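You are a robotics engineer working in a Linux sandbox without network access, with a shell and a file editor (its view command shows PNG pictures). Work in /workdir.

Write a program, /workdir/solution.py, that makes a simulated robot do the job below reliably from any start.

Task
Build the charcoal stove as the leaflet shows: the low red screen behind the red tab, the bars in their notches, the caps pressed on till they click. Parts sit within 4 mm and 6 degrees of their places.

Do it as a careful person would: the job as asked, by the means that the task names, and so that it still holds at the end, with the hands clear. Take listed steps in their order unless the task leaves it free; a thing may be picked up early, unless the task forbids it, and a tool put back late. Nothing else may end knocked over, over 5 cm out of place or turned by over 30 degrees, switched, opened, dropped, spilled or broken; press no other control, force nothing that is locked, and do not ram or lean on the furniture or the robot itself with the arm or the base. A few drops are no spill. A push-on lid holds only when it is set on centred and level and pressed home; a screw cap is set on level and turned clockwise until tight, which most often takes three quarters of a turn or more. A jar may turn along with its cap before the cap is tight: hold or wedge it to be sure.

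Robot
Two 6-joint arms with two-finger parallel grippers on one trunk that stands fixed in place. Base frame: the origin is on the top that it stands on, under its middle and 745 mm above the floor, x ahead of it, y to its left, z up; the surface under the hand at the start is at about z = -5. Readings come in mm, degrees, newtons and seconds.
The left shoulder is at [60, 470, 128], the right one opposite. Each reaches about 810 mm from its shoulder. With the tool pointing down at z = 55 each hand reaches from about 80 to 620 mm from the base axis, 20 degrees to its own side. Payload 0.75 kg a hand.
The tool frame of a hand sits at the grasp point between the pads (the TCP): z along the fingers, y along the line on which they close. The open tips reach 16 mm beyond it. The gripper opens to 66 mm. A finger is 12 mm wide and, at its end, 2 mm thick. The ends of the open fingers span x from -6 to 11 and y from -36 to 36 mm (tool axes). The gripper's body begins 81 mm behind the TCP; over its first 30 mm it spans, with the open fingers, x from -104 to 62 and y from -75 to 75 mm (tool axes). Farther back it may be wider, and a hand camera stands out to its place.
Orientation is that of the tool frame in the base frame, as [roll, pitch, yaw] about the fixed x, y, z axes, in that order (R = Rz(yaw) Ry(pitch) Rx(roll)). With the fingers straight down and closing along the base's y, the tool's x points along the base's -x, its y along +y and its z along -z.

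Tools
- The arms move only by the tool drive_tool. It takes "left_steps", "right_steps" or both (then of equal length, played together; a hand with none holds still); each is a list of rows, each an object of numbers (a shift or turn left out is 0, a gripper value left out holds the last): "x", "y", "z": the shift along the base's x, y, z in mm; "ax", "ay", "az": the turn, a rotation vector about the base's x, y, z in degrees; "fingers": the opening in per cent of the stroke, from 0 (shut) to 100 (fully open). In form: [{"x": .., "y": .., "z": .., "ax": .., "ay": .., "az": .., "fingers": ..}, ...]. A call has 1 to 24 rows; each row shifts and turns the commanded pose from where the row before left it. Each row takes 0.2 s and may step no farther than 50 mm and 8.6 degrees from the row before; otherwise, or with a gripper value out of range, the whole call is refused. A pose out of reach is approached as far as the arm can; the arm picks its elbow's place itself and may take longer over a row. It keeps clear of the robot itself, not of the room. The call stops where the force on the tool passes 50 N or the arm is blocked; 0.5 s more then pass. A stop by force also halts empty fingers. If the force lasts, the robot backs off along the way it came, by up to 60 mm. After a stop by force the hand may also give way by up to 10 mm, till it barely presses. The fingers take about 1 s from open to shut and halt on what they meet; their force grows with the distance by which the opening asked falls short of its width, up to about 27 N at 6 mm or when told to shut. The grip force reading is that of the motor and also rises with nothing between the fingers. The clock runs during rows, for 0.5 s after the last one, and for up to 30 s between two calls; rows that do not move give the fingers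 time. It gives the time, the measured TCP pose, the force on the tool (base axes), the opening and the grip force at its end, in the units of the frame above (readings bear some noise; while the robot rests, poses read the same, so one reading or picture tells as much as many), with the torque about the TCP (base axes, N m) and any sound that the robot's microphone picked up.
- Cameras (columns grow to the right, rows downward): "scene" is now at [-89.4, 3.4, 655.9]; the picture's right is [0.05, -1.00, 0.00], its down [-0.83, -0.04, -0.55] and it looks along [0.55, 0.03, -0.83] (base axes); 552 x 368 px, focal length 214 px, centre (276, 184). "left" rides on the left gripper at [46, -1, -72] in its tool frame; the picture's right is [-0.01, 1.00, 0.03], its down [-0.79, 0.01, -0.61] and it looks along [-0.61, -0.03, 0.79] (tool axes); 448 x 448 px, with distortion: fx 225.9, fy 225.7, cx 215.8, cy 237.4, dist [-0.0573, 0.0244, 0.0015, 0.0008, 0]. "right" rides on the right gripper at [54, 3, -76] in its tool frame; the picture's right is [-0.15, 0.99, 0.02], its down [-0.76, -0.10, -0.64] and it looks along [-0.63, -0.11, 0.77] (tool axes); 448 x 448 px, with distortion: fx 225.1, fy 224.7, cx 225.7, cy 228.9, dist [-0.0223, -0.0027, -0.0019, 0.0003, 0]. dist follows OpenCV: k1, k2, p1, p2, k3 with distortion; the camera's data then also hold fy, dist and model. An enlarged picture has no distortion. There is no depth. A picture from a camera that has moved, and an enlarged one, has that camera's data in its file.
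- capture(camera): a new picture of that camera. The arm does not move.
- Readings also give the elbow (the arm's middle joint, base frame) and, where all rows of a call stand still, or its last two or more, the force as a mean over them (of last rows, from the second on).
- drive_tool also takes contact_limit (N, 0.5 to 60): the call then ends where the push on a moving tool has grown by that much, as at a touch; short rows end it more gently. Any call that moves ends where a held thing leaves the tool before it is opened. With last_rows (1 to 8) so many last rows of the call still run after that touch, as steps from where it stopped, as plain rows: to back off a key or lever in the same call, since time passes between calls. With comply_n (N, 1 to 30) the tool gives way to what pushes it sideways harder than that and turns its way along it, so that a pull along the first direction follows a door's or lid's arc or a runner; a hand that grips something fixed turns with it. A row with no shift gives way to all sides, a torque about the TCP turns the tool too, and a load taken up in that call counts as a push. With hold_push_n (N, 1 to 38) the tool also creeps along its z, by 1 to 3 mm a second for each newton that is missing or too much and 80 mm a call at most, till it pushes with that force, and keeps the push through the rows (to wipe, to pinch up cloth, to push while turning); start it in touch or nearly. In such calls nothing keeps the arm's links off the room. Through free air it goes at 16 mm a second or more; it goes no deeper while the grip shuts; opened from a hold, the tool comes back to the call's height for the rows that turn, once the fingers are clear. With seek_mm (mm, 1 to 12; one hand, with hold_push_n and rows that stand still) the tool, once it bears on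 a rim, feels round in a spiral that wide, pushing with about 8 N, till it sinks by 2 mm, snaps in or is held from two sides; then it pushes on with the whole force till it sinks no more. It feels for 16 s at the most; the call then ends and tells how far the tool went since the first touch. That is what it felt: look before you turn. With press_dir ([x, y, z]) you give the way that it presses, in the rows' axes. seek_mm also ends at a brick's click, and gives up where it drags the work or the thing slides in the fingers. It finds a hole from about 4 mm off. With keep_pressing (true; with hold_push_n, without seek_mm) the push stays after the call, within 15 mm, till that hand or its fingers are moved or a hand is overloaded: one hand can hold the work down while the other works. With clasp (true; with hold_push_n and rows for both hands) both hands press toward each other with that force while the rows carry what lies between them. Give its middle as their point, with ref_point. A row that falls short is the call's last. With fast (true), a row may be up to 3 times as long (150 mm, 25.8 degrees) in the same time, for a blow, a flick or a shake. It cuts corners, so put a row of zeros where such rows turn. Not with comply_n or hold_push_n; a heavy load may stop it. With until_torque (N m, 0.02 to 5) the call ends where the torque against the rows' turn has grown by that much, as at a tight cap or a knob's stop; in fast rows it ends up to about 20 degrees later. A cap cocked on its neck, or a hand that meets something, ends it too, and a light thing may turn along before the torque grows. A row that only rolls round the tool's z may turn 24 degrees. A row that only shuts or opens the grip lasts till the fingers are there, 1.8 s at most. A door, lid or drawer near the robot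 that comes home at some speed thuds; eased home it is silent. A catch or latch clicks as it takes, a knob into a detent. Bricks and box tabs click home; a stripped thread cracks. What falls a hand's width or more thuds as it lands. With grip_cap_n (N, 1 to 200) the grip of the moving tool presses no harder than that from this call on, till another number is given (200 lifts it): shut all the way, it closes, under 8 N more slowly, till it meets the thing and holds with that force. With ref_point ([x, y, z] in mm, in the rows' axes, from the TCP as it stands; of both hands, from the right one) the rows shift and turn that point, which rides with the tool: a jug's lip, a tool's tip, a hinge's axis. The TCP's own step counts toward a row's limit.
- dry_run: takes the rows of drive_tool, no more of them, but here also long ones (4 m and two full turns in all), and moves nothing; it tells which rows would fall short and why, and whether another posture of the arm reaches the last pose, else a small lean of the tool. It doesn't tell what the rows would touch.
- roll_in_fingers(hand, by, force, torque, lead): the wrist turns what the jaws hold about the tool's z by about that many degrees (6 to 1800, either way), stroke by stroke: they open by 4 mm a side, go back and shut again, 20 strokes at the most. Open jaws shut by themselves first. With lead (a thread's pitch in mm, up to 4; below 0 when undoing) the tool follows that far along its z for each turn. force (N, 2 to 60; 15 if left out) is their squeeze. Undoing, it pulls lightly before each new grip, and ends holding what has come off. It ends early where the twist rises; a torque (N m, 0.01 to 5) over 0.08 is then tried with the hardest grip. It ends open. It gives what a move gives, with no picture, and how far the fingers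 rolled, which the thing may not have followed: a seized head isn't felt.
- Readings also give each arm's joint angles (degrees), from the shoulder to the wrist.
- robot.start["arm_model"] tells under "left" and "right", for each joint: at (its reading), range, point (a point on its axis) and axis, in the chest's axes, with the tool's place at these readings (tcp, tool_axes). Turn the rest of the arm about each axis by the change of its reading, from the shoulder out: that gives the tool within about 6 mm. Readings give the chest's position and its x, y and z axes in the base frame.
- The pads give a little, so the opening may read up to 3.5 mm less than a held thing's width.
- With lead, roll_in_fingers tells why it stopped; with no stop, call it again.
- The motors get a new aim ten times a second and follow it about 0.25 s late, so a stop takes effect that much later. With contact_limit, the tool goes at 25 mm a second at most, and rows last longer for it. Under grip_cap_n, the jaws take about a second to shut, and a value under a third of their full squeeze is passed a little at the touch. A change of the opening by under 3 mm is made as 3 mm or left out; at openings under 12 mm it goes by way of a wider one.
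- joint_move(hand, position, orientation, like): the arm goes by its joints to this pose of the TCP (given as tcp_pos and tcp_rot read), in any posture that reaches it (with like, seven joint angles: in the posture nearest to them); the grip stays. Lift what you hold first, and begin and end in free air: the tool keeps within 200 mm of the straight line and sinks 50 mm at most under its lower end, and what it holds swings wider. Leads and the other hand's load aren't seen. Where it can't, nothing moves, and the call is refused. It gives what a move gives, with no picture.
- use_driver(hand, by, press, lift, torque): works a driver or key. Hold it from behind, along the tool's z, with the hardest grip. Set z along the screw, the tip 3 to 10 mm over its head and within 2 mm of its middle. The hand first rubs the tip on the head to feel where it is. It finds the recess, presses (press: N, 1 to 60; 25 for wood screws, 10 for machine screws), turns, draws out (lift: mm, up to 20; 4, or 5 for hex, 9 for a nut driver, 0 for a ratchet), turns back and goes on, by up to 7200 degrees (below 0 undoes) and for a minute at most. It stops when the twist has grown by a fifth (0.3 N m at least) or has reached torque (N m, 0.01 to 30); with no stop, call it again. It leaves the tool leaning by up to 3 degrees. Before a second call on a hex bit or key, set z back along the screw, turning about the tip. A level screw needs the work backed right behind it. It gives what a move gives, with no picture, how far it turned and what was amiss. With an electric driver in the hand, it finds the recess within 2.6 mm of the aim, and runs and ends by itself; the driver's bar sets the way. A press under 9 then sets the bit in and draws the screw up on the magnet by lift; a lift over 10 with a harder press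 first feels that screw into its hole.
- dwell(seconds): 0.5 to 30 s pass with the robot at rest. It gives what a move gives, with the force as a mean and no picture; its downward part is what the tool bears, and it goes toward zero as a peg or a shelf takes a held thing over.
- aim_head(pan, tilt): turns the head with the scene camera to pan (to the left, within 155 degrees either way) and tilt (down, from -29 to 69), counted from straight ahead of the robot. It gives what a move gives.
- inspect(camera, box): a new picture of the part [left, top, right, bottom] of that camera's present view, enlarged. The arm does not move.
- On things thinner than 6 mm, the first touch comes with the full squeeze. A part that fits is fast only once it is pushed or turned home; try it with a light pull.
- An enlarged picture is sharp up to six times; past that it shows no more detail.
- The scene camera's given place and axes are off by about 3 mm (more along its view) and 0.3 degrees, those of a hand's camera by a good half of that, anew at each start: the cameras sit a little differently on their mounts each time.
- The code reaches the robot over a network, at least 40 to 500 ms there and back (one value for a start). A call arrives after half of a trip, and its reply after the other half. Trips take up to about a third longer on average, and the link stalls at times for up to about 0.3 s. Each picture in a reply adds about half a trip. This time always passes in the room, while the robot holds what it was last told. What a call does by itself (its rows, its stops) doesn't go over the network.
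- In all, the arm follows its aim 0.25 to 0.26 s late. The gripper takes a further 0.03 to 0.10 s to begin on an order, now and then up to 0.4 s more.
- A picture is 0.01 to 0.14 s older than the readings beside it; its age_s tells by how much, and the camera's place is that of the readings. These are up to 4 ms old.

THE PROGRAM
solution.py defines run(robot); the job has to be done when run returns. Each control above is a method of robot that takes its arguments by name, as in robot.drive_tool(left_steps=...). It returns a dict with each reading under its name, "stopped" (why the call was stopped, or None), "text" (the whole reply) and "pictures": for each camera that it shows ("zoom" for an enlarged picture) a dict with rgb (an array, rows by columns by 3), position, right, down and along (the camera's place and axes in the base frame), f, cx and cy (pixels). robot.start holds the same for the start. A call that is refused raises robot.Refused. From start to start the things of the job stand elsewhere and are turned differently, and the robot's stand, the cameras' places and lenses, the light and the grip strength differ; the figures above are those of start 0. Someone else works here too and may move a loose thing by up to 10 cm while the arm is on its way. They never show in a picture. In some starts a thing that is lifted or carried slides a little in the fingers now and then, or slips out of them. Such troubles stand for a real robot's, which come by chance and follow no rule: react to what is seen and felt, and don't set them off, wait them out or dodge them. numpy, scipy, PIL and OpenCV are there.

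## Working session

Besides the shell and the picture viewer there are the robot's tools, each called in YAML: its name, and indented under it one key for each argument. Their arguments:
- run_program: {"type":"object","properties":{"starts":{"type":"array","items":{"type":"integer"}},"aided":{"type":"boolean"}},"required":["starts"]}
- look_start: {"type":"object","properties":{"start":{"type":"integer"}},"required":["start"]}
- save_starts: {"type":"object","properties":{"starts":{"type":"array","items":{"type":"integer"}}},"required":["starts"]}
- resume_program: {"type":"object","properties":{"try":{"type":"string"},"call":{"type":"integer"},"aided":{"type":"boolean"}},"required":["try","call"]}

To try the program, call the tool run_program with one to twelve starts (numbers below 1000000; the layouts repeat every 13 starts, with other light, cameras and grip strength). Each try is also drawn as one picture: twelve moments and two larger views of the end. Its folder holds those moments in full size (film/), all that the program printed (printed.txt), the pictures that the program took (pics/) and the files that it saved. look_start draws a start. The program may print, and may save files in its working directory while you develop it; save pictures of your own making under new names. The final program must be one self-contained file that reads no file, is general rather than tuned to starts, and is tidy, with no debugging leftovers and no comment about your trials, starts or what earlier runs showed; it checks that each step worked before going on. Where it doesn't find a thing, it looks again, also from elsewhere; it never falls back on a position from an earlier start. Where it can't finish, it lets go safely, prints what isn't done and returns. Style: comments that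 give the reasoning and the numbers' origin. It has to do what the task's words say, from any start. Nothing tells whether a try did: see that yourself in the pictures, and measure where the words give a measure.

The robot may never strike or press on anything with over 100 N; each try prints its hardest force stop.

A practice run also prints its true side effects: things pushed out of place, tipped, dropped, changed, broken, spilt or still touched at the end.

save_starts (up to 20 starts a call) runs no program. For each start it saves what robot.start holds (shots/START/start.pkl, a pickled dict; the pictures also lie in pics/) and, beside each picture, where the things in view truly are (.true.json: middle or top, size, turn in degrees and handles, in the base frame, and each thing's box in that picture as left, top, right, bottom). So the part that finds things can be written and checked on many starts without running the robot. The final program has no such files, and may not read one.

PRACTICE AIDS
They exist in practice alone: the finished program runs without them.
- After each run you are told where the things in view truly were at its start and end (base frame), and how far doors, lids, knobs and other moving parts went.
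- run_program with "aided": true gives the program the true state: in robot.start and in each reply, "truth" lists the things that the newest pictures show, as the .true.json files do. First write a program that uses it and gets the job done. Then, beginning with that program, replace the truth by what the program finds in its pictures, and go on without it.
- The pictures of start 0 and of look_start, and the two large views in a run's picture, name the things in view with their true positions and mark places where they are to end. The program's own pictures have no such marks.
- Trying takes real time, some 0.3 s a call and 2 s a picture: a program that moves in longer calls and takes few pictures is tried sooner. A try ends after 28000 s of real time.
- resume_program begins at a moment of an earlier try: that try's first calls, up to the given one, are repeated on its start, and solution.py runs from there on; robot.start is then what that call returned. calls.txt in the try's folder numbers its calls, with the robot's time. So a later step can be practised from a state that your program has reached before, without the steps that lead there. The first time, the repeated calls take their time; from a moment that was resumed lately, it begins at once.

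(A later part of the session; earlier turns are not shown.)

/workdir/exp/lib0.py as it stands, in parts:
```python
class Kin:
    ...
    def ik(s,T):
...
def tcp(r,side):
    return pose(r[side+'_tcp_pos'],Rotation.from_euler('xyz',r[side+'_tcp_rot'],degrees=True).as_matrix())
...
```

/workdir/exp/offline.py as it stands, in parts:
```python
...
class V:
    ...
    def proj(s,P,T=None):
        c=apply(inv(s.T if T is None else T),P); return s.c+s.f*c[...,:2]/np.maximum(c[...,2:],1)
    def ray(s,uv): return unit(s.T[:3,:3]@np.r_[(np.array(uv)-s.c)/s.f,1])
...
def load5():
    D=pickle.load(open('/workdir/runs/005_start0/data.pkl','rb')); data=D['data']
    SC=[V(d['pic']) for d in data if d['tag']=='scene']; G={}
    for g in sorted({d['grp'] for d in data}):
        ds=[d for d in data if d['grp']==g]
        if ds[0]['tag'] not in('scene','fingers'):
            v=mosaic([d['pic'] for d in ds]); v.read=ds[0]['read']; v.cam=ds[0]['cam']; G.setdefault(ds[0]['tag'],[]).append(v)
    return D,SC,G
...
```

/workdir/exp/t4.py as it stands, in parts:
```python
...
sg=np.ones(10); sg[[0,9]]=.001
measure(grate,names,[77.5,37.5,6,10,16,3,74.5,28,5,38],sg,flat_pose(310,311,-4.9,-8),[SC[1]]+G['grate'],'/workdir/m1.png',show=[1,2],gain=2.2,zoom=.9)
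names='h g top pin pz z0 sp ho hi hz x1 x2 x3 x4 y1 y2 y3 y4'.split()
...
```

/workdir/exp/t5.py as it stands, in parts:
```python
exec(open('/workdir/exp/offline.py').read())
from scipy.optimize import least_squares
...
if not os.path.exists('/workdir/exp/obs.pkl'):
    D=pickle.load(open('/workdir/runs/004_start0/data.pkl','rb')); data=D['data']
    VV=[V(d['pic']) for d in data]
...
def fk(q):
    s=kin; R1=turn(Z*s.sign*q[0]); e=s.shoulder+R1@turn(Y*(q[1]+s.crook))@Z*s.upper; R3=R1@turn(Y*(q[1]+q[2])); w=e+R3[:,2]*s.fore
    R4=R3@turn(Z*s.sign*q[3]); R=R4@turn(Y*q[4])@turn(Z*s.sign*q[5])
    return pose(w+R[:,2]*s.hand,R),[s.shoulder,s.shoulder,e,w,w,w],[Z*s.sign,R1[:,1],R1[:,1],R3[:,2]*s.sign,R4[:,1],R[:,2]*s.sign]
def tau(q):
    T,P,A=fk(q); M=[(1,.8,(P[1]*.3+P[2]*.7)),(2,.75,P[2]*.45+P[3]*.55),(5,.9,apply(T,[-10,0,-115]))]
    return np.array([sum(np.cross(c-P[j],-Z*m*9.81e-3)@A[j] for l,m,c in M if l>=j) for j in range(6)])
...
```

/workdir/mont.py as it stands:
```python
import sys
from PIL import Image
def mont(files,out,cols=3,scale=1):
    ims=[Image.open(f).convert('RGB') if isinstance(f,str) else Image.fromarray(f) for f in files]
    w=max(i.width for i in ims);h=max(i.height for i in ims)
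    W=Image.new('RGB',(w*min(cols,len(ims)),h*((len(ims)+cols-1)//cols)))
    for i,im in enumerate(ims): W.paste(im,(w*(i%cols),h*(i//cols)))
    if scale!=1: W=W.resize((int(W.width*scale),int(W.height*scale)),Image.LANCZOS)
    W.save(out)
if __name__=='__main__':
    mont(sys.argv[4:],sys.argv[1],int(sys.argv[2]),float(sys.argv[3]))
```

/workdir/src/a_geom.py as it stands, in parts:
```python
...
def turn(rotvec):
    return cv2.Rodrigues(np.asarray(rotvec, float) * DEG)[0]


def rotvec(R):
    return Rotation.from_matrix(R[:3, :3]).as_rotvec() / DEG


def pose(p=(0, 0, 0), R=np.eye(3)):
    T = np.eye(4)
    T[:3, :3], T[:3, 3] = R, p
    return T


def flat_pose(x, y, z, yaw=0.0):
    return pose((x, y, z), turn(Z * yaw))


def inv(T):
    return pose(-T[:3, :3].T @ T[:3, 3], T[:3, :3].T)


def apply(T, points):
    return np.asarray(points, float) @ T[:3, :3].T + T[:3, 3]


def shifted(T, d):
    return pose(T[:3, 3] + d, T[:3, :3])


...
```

```bash
cd /workdir; cat > exp/t6.py <<'E'
exec(open('/workdir/exp/offline.py').read())
import glob
src=open('/workdir/exp/t5.py').read(); exec(src[src.index('def fk'):src.index('Q=[kin')])
tiles=[]
def plot(x,y,c,t):
    im=np.full((230,280,3),255,np.uint8); x=np.array(x);y=np.array(y)
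    for a,b,k in zip((x-x.min())/np.ptp(x)*260+10,220-(y-y.min())/np.ptp(y)*185,c): cv2.circle(im,(int(a),int(b)),2,[(0,0,255),(120,120,120),(255,0,0)][k+1],-1)
    cv2.putText(im,t+' x%.2f..%.2f y%.2f..%.2f'%(x.min(),x.max(),y.min(),y.max()),(2,14),0,.42,(0,0,0)); return im
for f in sorted(glob.glob('/workdir/runs/00[67]*/data.pkl')):
    start,log=pickle.load(open(f,'rb'))
    for side in('left','right'):
        kin=Kin(start,side); kin.range*=3; rows=[]
        for i,cmd,r in log:
            T=tcp(r,side); q=kin.ik(T); qc=kin.ik(cmd[side]); _,P,A=fk(q)
            F=np.array(r[side+'_mean force']); M=np.array(r[side+'_moment'])
            t=-np.array([(np.cross(T[:3,3]-p,F)/1000+M)@a for p,a in zip(P,A)])
            if i: rows.append((qc-q,t,q-qp,tau(q),q-np.delete(r[side+'_joint angles'],2)))
            qp=q
        e,t,dq,g,dj=np.array(rows).transpose(1,0,2); c=(np.sign(dq)*(abs(dq)>[.05,.05,.07,.15,.15,.15])).astype(int)
        print(f,side,dj.mean(0),dj.std(0))
        for j in range(6):
            tiles.append(plot(e[:,j],t[:,j],c[:,j],'J%d'%(j+1))); k=c[:,j]!=0
            A=np.c_[np.ones(len(e)),g[:,j],c[:,j],c[:,j]*abs(g[:,j])]; b=np.linalg.lstsq(A[k],e[k,j],rcond=1e-3)[0]; b2=np.linalg.lstsq(A[k],t[k,j],rcond=1e-3)[0]
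            A3=np.c_[np.ones(len(e)),g[:,j],e[:,j]]; b3=np.linalg.lstsq(A3,t[:,j],rcond=1e-4)[0]
            print(' J',j+1,'e',b,(A@b-e[:,j])[k].std().round(3),'t',b2,(A@b2-t[:,j])[k].std().round(2),'t(e)',b3,(A3@b3-t[:,j]).std().round(2))
mont(tiles,'/workdir/m1.png',6)
E
python3 exp/t6.py
```

```text
/workdir/runs/006_start0/data.pkl left [ 0.03 -0.02  0.01 -0.01 -0.03  0.08] [0.04 0.05 0.05 0.04 0.05 0.06]
 J 1 e [0.03 0.   0.11 0.  ] 0.14 t [-0.06  0.    0.07  0.  ] 0.31 t(e) [-0.08  0.    0.3 ] 0.34
 J 2 e [ 0.08 -0.18  0.26  0.03] 0.342 t [-0.04 -0.06  0.03 -0.02] 0.65 t(e) [-0.03 -0.1  -0.28] 0.66
 J 3 e [-0.76  0.06  1.55 -0.29] 0.278 t [-5.71  1.43 -4.15  1.6 ] 1.36 t(e) [-2.48  1.28  5.16] 1.09
 J 4 e [-0.02 -0.79  0.13 -0.03] 0.136 t [ 0.01 -0.08  0.03 -0.34] 0.14 t(e) [ 0.   -0.03  0.05] 0.14
 J 5 e [ 0.04 -0.31  0.21  0.12] 0.177 t [-0.04  1.55 -0.16 -2.12] 1.3 t(e) [ 0.04  1.15 -1.2 ] 1.4
 J 6 e [ 0.03 -1.21  0.12  1.53] 0.217 t [-0.    0.31  0.01  0.31] 0.03 t(e) [-0.    0.59  0.02] 0.03
/workdir/runs/006_start0/data.pkl right [-0.01 -0.05  0.04 -0.01 -0.03  0.04] [0.05 0.04 0.05 0.05 0.05 0.05]
 J 1 e [-0.05  0.    0.13  0.  ] 0.145 t [-0.01  0.    0.11  0.  ] 0.27 t(e) [-0.01  0.    0.26] 0.28
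 J 2 e [-0.02 -0.15  0.11  0.07] 0.225 t [ 0.07 -0.07  0.27 -0.08] 0.47 t(e) [-0.05 -0.05 -0.05] 0.62
 J 3 e [-0.48 -0.    0.7  -0.1 ] 0.188 t [ 0.43 -0.08 -7.62  2.39] 0.85 t(e) [ 4.98 -0.55  5.46] 1.07
 J 4 e [ 0.07 -0.69  0.1   0.28] 0.155 t [ 0.01 -0.24  0.03 -0.19] 0.12 t(e) [ 0.01 -0.22  0.04] 0.12
 J 5 e [ 0.07 -0.45  0.25 -0.27] 0.157 t [ 0.34 -0.21  0.28 -3.95] 1.07 t(e) [ 0.49 -1.22 -1.48] 1.2
 J 6 e [-0.03  3.68  0.08 10.61] 0.223 t [-0.    0.    0.    0.47] 0.03 t(e) [-0.    0.08 -0.01] 0.03
/workdir/runs/006_start1/data.pkl left [-0.02 -0.01  0.02 -0.01 -0.04  0.02] [0.04 0.04 0.06 0.05 0.05 0.05]
 J 1 e [0.01 0.   0.11 0.  ] 0.149 t [-0.05  0.    0.07  0.  ] 0.3 t(e) [-0.07  0.    0.09] 0.31
 J 2 e [ 0.05 -0.16  0.11  0.06] 0.258 t [-0.06 -0.06  0.09 -0.04] 0.55 t(e) [-0.02 -0.09 -0.21] 0.61
 J 3 e [-0.4  -0.03  0.51 -0.05] 0.229 t [ 0.64 -0.17 -5.15  1.79] 1.05 t(e) [0.73 0.47 4.94] 1.19
 J 4 e [ 0.05 -0.7   0.16 -0.1 ] 0.155 t [ 0.01 -0.09  0.05 -0.36] 0.13 t(e) [0.   0.01 0.11] 0.13
 J 5 e [ 0.06 -0.35  0.18 -0.12] 0.189 t [ 0.11  0.81 -0.2  -1.74] 1.17 t(e) [ 0.09  1.02 -1.1 ] 1.24
 J 6 e [ -0.01 -16.93   0.17   2.25] 0.211 t [-0.   -0.49  0.    3.87] 0.03 t(e) [-0.    0.4   0.03] 0.03
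/workdir/runs/006_start1/data.pkl right [ 0.    0.01  0.01 -0.01 -0.05  0.06] [0.04 0.04 0.05 0.05 0.05 0.06]
 J 1 e [-0.02  0.    0.13  0.  ] 0.151 t [-0.01  0.    0.09  0.  ] 0.28 t(e) [-0.02  0.    0.39] 0.29
 J 2 e [-0.02 -0.14  0.12  0.06] 0.27 t [-0.08 -0.04  0.14 -0.07] 0.53 t(e) [-0.09 -0.06 -0.15] 0.62
 J 3 e [-1.06  0.14 -0.18  0.13] 0.213 t [ 0.52 -0.15 -4.3   1.6 ] 1.05 t(e) [ 6.56 -0.99  5.05] 1.15
 J 4 e [ 0.01 -0.75  0.14  0.1 ] 0.165 t [-0.   -0.25  0.04 -0.06] 0.13 t(e) [ 0.01 -0.14  0.11] 0.13
 J 5 e [ 0.08 -0.59  0.21 -0.1 ] 0.184 t [ 0.3  -0.19  0.12 -3.42] 1.1 t(e) [ 0.33 -0.74 -1.48] 1.24
 J 6 e [-0.   -1.99  0.09  8.96] 0.219 t [-0.   -0.41  0.    1.03] 0.03 t(e) [-0.   -0.13  0.02] 0.04
```

View /workdir/m1.png

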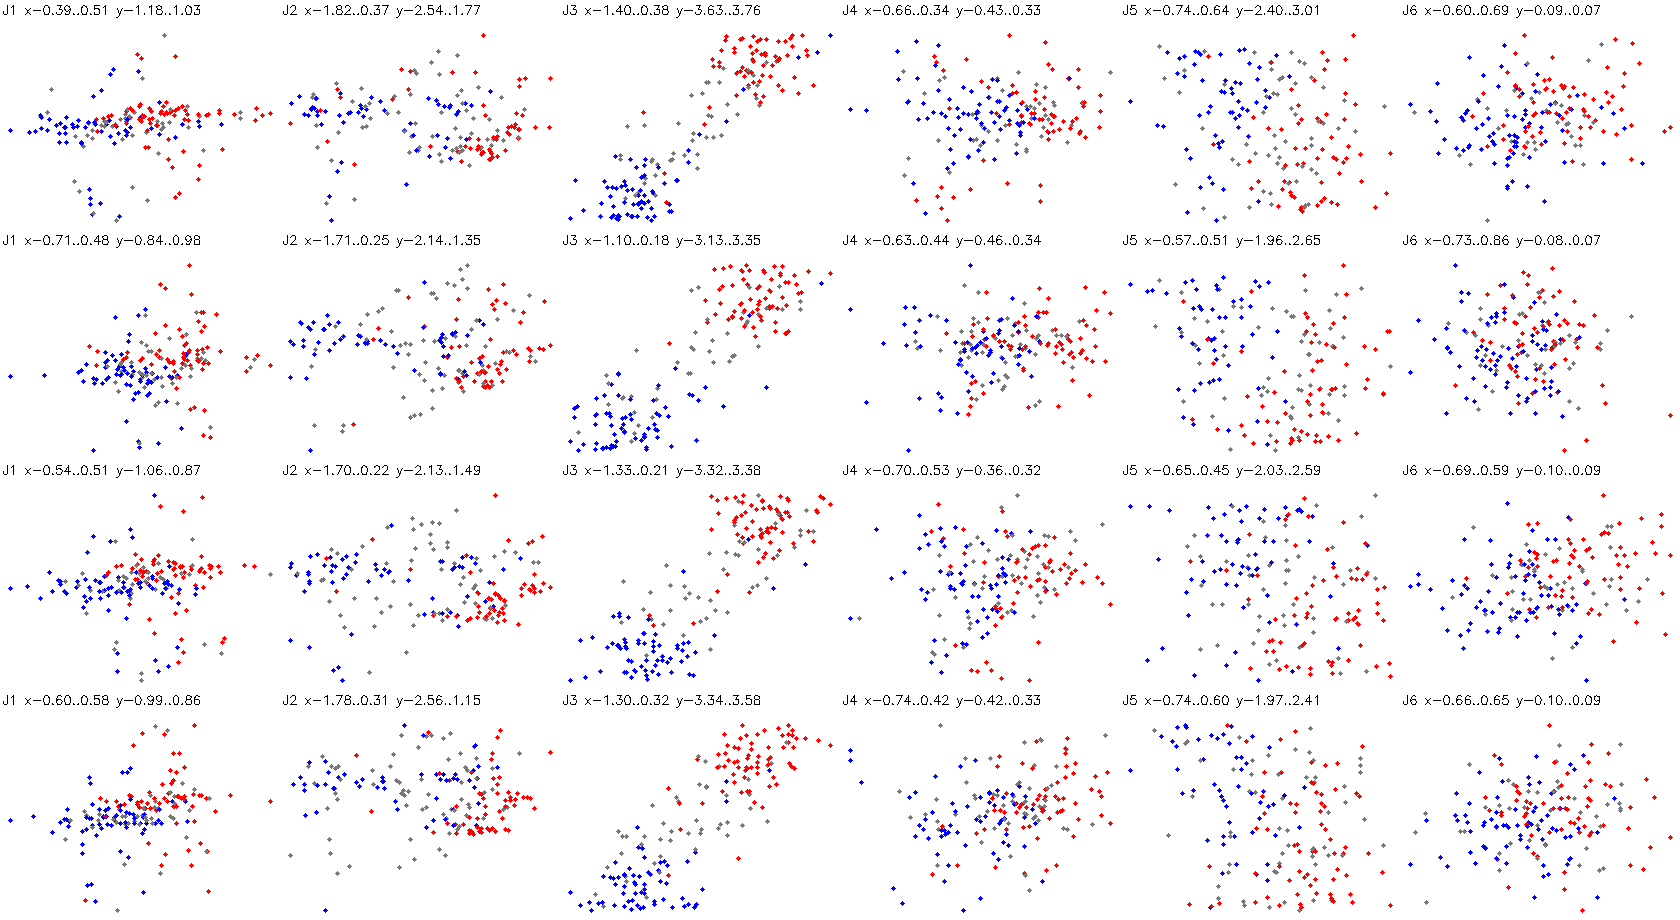

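```bash
cd /workdir; cat > exp/t7.py <<'E'
exec(open('/workdir/exp/offline.py').read())
start,log=pickle.load(open('/workdir/runs/006_start1/data.pkl','rb')); side='left'; kin=Kin(start,side)
Q=np.array([kin.ik(tcp(r,side)) for i,c,r in log]); C=np.array([kin.ik(c[side]) for i,c,r in log])
for k in range(46,76): print('dc',(C[k]-C[k-1]),'dq',Q[k]-Q[k-1],'e',C[k]-Q[k])
E
python3 exp/t7.py
```

```text
dc [ 1.57  0.99  2.29 -4.52 -2.87  6.48] dq [ 1.58  0.92  1.72 -4.52 -2.89  6.39] e [ 0.15 -0.18 -0.31 -0.37 -0.2   0.42]
dc [-0.65  0.37 -1.38  1.1   1.19  0.28] dq [-0.36  0.41 -0.69  0.75  0.78  0.45] e [-0.14 -0.21 -1.   -0.03  0.21  0.25]
dc [ 1.16 -0.53  1.4  -1.84 -1.9   2.25] dq [ 1.    0.05  0.66 -1.67 -1.58  2.51] e [ 0.02 -0.79 -0.25 -0.2  -0.12 -0.01]
dc [-0.34  0.51 -1.28  0.27  1.35 -1.01] dq [-0.11 -0.02 -0.65  0.17  1.22 -0.91] e [-0.21 -0.26 -0.88 -0.1   0.01 -0.1 ]
dc [ 0.   -0.27  0.14  0.27  0.01 -0.75] dq [ 0.03  0.04 -0.07  0.08  0.11 -0.43] e [-0.23 -0.58 -0.66  0.09 -0.08 -0.42]
dc [-0.46 -0.16  0.01  0.8  -0.2  -1.16] dq [-0.61 -0.11  0.19  0.9  -0.22 -1.29] e [-0.08 -0.63 -0.84 -0.01 -0.06 -0.29]
dc [ 1.42  1.1  -2.12  1.38  3.02  3.21] dq [ 1.1   0.62 -2.01  1.35  2.84  2.47] e [ 0.23 -0.16 -0.95  0.02  0.11  0.45]
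dc [-0.34 -0.1  -0.19  0.33  0.16 -1.2 ] dq [-0.05 -0.01 -0.17  0.47  0.04 -0.64] e [-0.05 -0.25 -0.97 -0.12  0.24 -0.11]
dc [ 3.69 -3.45  7.31 -5.5  -2.75  3.84] dq [ 3.5  -2.04  6.13 -5.05 -2.21  3.17] e [ 0.14 -1.65  0.21 -0.58 -0.3   0.56]
dc [-1.12  0.19 -0.79  1.49 -0.01 -1.99] dq [-0.87 -0.08 -0.11  0.9  -0.01 -1.23] e [-0.11 -1.38 -0.47  0.01 -0.3  -0.2 ]
dc [-0.46 -0.02 -0.6   0.58  0.6  -1.11] dq [-0.34 -0.09 -0.18  0.45  0.24 -1.34] e [-0.23 -1.31 -0.9   0.15  0.05  0.03]
dc [ 0.13  2.15 -3.99 -1.71  2.74 -2.01] dq [-0.15  1.16 -4.26 -1.25  2.93 -2.03] e [ 0.04 -0.31 -0.63 -0.31 -0.14  0.04]
dc [-2.33 -2.62  1.52  3.27 -1.17 -0.16] dq [-2.34 -1.39  0.75  3.11 -1.06 -0.29] e [ 0.06 -1.55  0.14 -0.16 -0.25  0.17]
dc [-0.18  0.12 -0.2   0.43 -0.14 -0.67] dq [-0.01 -0.03  0.04  0.18 -0.04 -0.41] e [-0.11 -1.4  -0.1   0.09 -0.35 -0.09]
dc [-1.14  1.67 -3.06  2.56  1.72 -2.7 ] dq [-1.21  0.42 -2.15  2.71  0.98 -2.71] e [-0.05 -0.15 -1.01 -0.05  0.39 -0.08]
dc [-0.09  0.05  0.06  0.2  -0.08 -0.62] dq [-0.02  0.2  -0.25 -0.03  0.35 -0.68] e [-0.11 -0.31 -0.7   0.17 -0.04 -0.01]
dc [-2.75 -1.85  2.9   3.27 -4.32 -6.87] dq [-2.76 -0.76  2.39  3.42 -4.18 -6.67] e [-0.11 -1.39 -0.18  0.02 -0.18 -0.21]
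dc [ 0.21  0.05 -0.18  0.03 -1.04  0.57] dq [ 0.01 -0.05  0.1   0.01 -0.81  0.34] e [ 0.09 -1.29 -0.46  0.04 -0.41  0.03]
dc [  0.27   7.32 -11.12  -1.47   7.44   1.19] dq [  0.3    6.28 -10.77  -1.15   6.91   1.01] e [ 0.07 -0.25 -0.81 -0.27  0.11  0.2 ]
dc [ 0.55 -1.36  2.47 -0.73 -1.08  1.26] dq [ 0.46 -0.16  2.02 -0.75 -0.74  1.27] e [ 0.16 -1.44 -0.35 -0.25 -0.22  0.19]
dc [ 0.05  0.33 -0.88 -0.04  0.49 -0.25] dq [ 0.01 -0.   -0.15  0.02  0.15 -0.05] e [ 0.2  -1.11 -1.08 -0.31  0.13 -0.02]
dc [ 0.18 -0.49  1.12 -0.63 -0.32  0.34] dq [ 0.05  0.04 -0.03 -0.56  0.02  0.11] e [ 0.33 -1.64  0.07 -0.38 -0.22  0.21]
dc [-0.85 -0.49  1.23 -0.85  2.16 -2.85] dq [-0.57 -0.54  1.34 -0.78  1.85 -2.57] e [ 0.05 -1.59 -0.05 -0.44  0.09 -0.07]
dc [-0.05 -0.89  1.85  0.37 -2.17  0.54] dq [ 0.01 -0.92  1.99 -0.03 -1.76  0.04] e [-0.01 -1.56 -0.19 -0.04 -0.32  0.43]
dc [ 0.04 -0.48  0.49  0.11 -0.37  0.28] dq [-0.07 -0.48  0.41  0.23 -0.53  0.37] e [ 0.1  -1.55 -0.11 -0.16 -0.16  0.34]
dc [-0.11 -0.31  0.53  0.24 -0.71 -0.01] dq [-0.   -0.3   0.47  0.06 -0.21  0.03] e [-0.01 -1.56 -0.04  0.02 -0.65  0.3 ]
dc [ 0.24 -0.18  0.01  0.18  0.17  0.54] dq [-0.01 -0.27  0.22  0.1  -0.49  0.3 ] e [ 0.24 -1.47 -0.26  0.09  0.01  0.54]
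dc [-0.81  0.1   0.2   0.52 -0.71 -0.91] dq [-0.71  0.02  0.08  0.93 -0.38 -0.46] e [ 0.14 -1.38 -0.14 -0.32 -0.32  0.09]
dc [ 0.19 -0.5   0.59  0.32 -0.54  0.08] dq [ 0.02 -0.19  0.3   0.28 -0.29  0.01] e [ 0.31 -1.69  0.15 -0.28 -0.57  0.15]
dc [ 0.2   0.25 -0.42 -1.83  0.01 -0.47] dq [ 0.2  -0.06  0.09 -1.61 -0.68 -0.46] e [ 0.32 -1.38 -0.36 -0.5   0.12  0.15]
```

```bash
cd /workdir; cat > exp/t7.py <<'E'
exec(open('/workdir/exp/offline.py').read())
from scipy.optimize import least_squares
src=open('/workdir/exp/t5.py').read(); exec(src[src.index('def fk'):src.index('Q=[kin')])
for st in (0,1):
  start,log=pickle.load(open(f'/workdir/runs/006_start{st}/data.pkl','rb'))
  for side in ('left','right'):
    kin=Kin(start,side)
    Q=np.array([kin.ik(tcp(r,side)) for i,c,r in log]); C=np.array([kin.ik(c[side]) for i,c,r in log]); G=np.array([tau(q) for q in Q]); ok=np.array([i>1 for i,c,r in log])[1:]
    def pred(x):
        mid=C[1:]-x[:6]*G[1:]; f=x[6:12]+x[12:]*abs(G[1:]); return np.clip(Q[:-1],mid-f,mid+f)
    x=least_squares(lambda x:np.r_[(pred(x)-Q[1:])[ok].ravel(),x[:6]*.1,x[12:]],np.r_[0,-.15,-.15,0,0,0,np.ones(6)*.1,np.zeros(6)]).x
    print(x[:6],x[6:12],x[12:]); P=pred(x)
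    E=np.array([np.r_[(R:=turn(Z*kin.sign*q[0])).T@(fk(q)[0][:3,3]-fk(p)[0][:3,3]),R.T@rotvec(fk(q)[0][:3,:3]@fk(p)[0][:3,:3].T)] for p,q in zip(P,Q[1:])])
    big=abs(np.diff(C,axis=0)).max(1)>1.5
    print('  big',E[ok&big].std(0),'small',E[ok&~big].std(0),'auto',np.array([np.corrcoef(E[ok][1:,j],E[ok][:-1,j])[0,1] for j in range(6)]))
E
python3 exp/t7.py
```

```text
[ 0.   -0.15 -0.13 -0.83 -0.14 -0.64] [0.15 0.21 0.43 0.14 0.26 0.16] [ 0.    0.08  0.01 -0.06  0.08  0.  ]
  big [0.46 0.4  0.6  0.12 0.13 0.14] small [0.44 0.55 0.54 0.12 0.14 0.15] auto [0.03 0.3  0.17 0.07 0.07 0.16]
[ 0.   -0.15 -0.12 -0.36 -0.19  1.5 ] [0.15 0.15 0.77 0.15 0.26 0.16] [ 0.    0.08 -0.1   0.15 -0.22  0.  ]
  big [0.38 0.48 0.45 0.11 0.1  0.15] small [0.48 0.47 0.64 0.12 0.14 0.14] auto [ 0.05 -0.    0.21 -0.06 -0.13  0.1 ]
[ 0.   -0.15 -0.13 -0.52 -0.12 -2.09] [0.14 0.12 0.22 0.19 0.21 0.21] [ 0.    0.08  0.04 -0.03 -0.05 -0.  ]
  big [0.47 0.55 0.68 0.12 0.15 0.15] small [0.47 0.53 0.63 0.14 0.15 0.15] auto [ 0.12  0.25  0.15  0.13 -0.1  -0.  ]
[ 0.   -0.15 -0.12 -0.69 -0.34 -0.57] [ 0.16  0.07 -0.2   0.17  0.24  0.17] [-0.    0.1   0.15  0.06 -0.02  0.  ]
  big [0.5  0.46 0.7  0.13 0.13 0.13] small [0.51 0.56 0.69 0.12 0.16 0.15] auto [ 0.14  0.17  0.16  0.1   0.06 -0.05]
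```

```bash
cd /workdir
cat > exp/t8.py <<'E'
exec(open('/workdir/exp/offline.py').read())
D=pickle.load(open('/workdir/runs/005_start0/data.pkl','rb')); F=[d for d in D['data'] if d['tag']=='fingers']
D4=pickle.load(open('/workdir/runs/004_start0/data.pkl','rb'))['data']
kin=Kin(D['start'],'right'); kin.range*=3
src=open('/workdir/exp/t5.py').read(); exec(src[src.index('def fk'):src.index('Q=[kin')])
def frus(a,b): return np.array([[x,y,z] for z,x0,x1,y0,y1 in(a,b) for x in(x0,x1) for y in(y0,y1)],float)
SEC=[(16,-6,6,0,2),(-44,-16,16,2,30),(-81,-17,17,2,32)]
def hulls(w):
    H=[]
    for s in(-1,1):
        for a,b in zip(SEC,SEC[1:]): H.append((frus(a,b)+[0,w/2,0])*[1,s,1])
    for x0,x1,y,z0,z1 in [(-36,36,75,-104,-81),(-104,-55,25,-140,-85),(-60,25,25,-150,-100),(-25,25,32,-215,-150),(38,72,12,-95,-64)]: H.append(frus((z0,x0,x1,-y,y),(z1,x0,x1,-y,y)))
    return H
ims=[]
for d in [F[0],F[4],F[6],D4[39],D4[41],D4[42]]:
    v=V(d['pic']); T=tcp(d['read'],'right'); w=d['read']['right_grip_width']; print(w)
    if d['cam']=='scene': T=shifted(fk(kin.ik(T)+[0,0,0,0,0,0])[0],[0,0,0])
    z=1.3; im=cv2.resize(np.clip((v.rgb/255.)**.6*300,0,255).astype(np.uint8),None,fx=z,fy=z)
    for h in hulls(w):
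        h=h[apply(inv(v.T)@T,h)[:,2]>3]
        if len(h): cv2.polylines(im,[cv2.convexHull((v.proj(apply(T,h))*z).astype(np.int32))],True,(255,0,0))
    ims.append(im[:,:582])
mont(ims,'/workdir/m1.png',3)
E
python3 exp/t8.py
```

```text
66.1
22.0
0.0
0.0
66.1
66.1
```

View /workdir/m1.png

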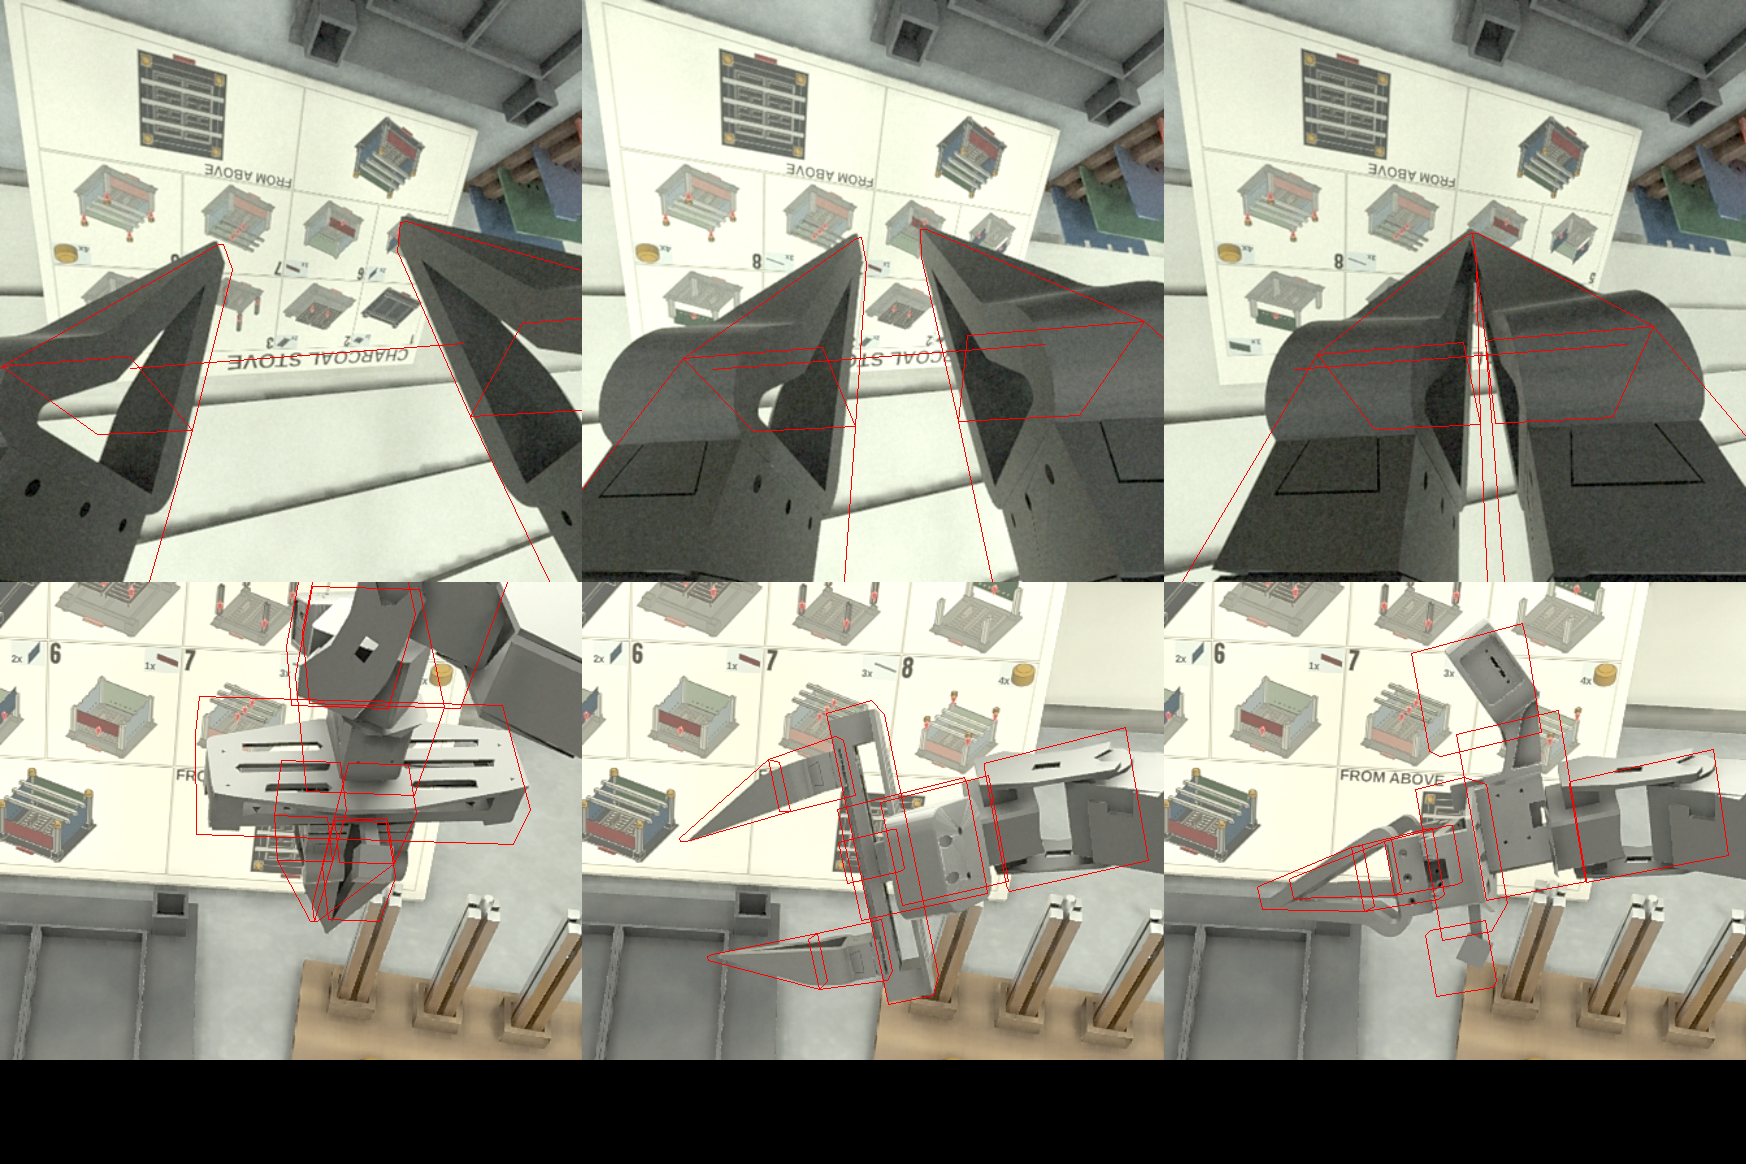

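```bash
cd /workdir; cat > exp/t9.py <<'E'
exec(open('/workdir/exp/offline.py').read())
D,SC,G=load5()
def up(a,z,g=1.): return cv2.resize(np.clip(a*g,0,255).astype(np.uint8),None,fx=z,fy=z,interpolation=cv2.INTER_CUBIC)
mont([up(SC[2].rgb,1.6,1.7),up(SC[5].rgb,1.6),up(G['rack'][0].rgb[40:560],1.05,1.7),up(G['base'][1].rgb[590:790,220:520],2.9)],'/workdir/m1.png',2)
E
python3 exp/t9.py
```

```text
(no output)
```

View /workdir/m1.png

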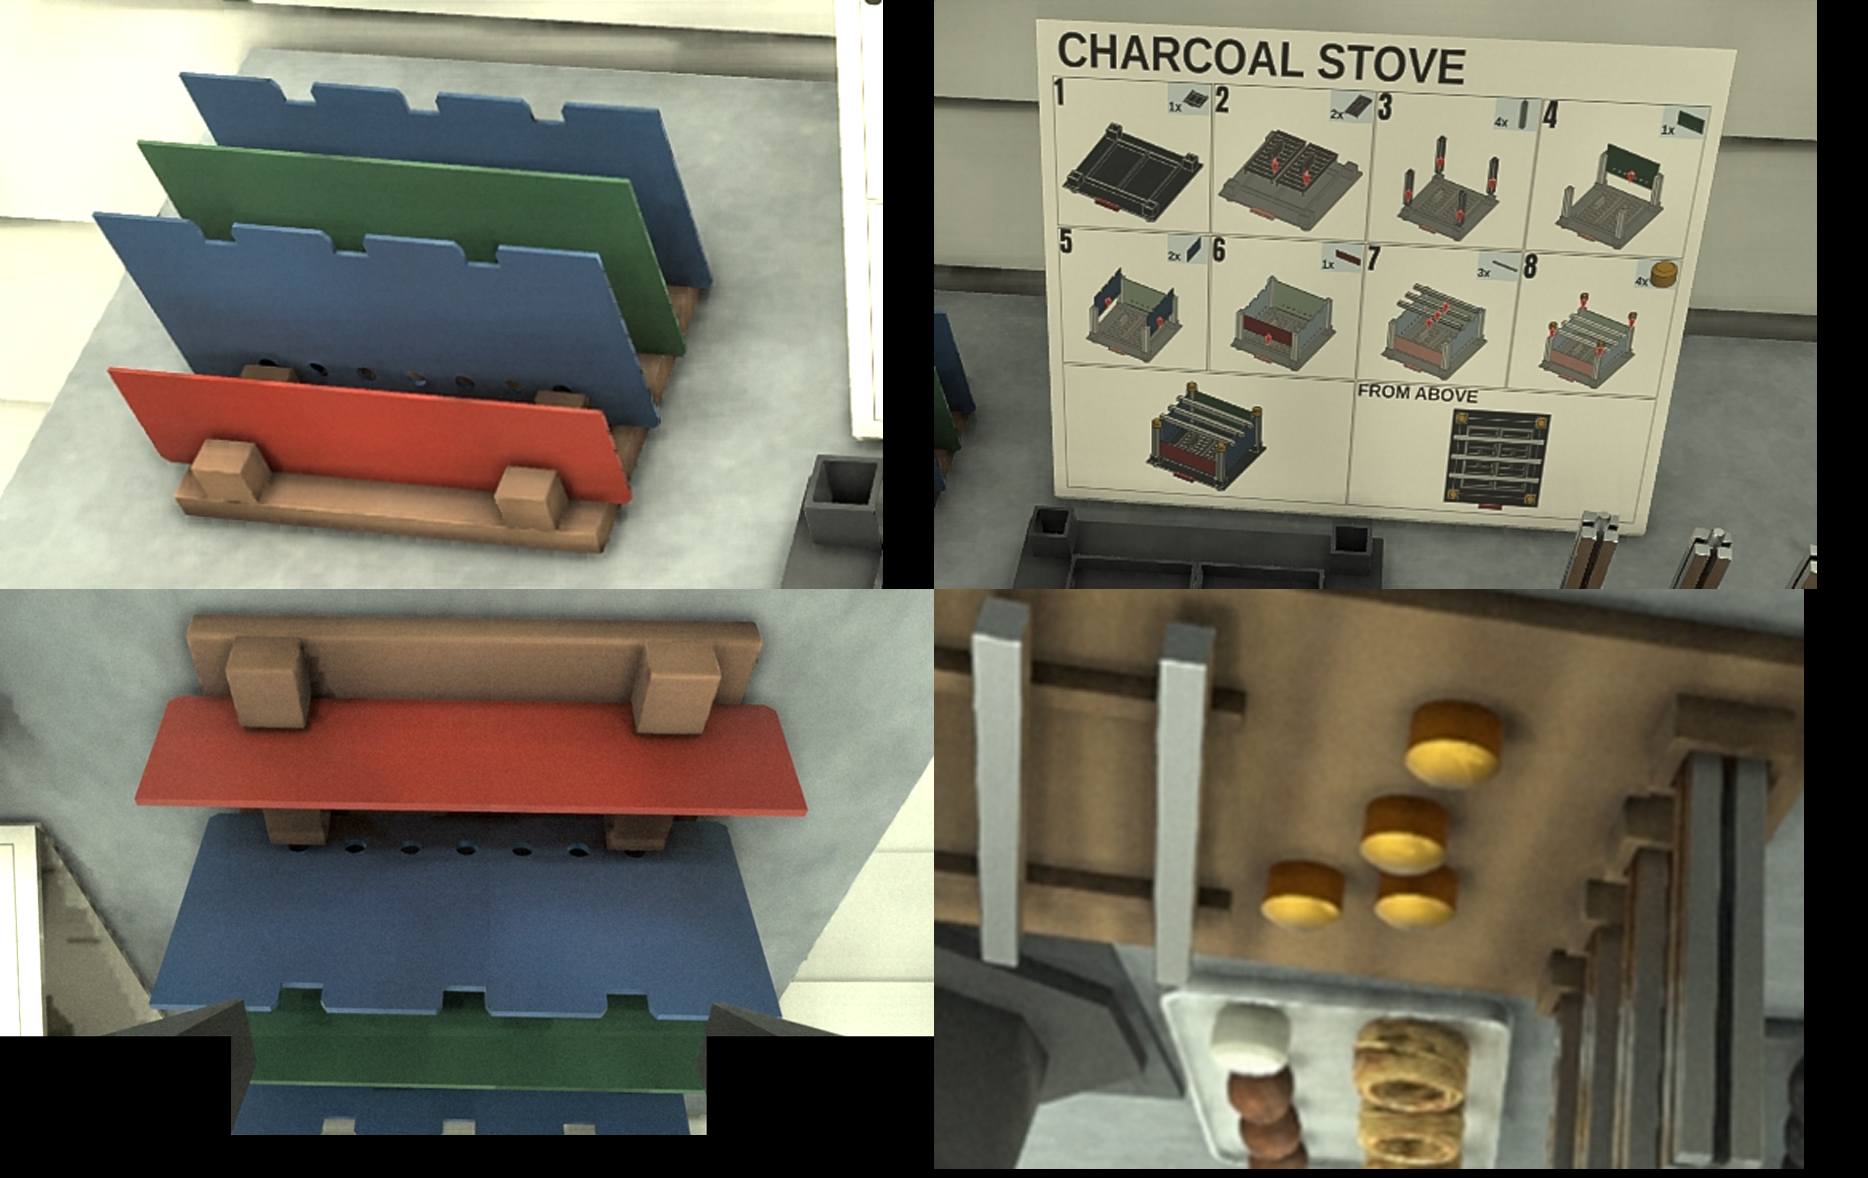

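```bash
cd /workdir; cat > exp/t9.py <<'E'
exec(open('/workdir/exp/offline.py').read())
from scipy.optimize import least_squares
D,SC,G=load5()
v=SC[5]; uv=(np.array([(1037,19),(1737,50),(1056,495),(1644,535)])-[934,0])/1.6
def f(x):
    T=flat_pose(x[0],x[1],-4,x[2])@pose(R=turn(Y*x[3])); return (v.proj(apply(T,[[0,x[4],x[5]],[0,-x[4],x[5]],[0,x[4],0],[0,-x[4],0]]))-uv).ravel()
r=least_squares(f,[500,0,0,20,200,300]); print(r.x,r.fun)
v=SC[2]; T=flat_pose(516,374,57,-4)@pose(R=turn(Y*-3))@pose([0,0,-49.6])
def bp(u):
    d=v.ray(np.array(u)/1.6); o=apply(inv(T),v.T[:3,3]); d=T[:3,:3].T@d; return (o-d*o[0]/d[0])/K
for u in [(93,215),(598,256),(660,420),(654,429),(186,222),(196,229),(203,239),(237,242),(233,229),(238,226),(321,233),(330,239),(334,250),(368,253),(364,240),(370,237)]: print(u,bp(u))
E
python3 exp/t9.py
```

```text
[503.56 -25.09  -2.26  30.04 217.99 312.43] [ 0.2  -0.32  0.15  0.34 -0.25  0.47 -0.17 -0.49]
(93, 215) [ 0.   97.44 85.82]
(598, 256) [  0.   -95.14  86.48]
(660, 420) [  0.   -95.72  -4.79]
(654, 429) [  0.   -91.72 -10.88]
(186, 222) [ 0.   61.35 86.24]
(196, 229) [ 0.   58.98 82.97]
(203, 239) [ 0.   58.52 77.93]
(237, 242) [ 0.   45.38 77.85]
(233, 229) [ 0.   44.   84.61]
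(238, 226) [ 0.   41.31 86.42]
(321, 233) [ 0.    9.59 86.39]
(330, 239) [ 0.    7.23 83.62]
(334, 250) [ 0.    7.91 77.94]
(368, 253) [ 0.   -5.13 77.87]
(364, 240) [ 0.   -6.12 84.6 ]
(370, 237) [ 0.   -9.09 86.44]
```

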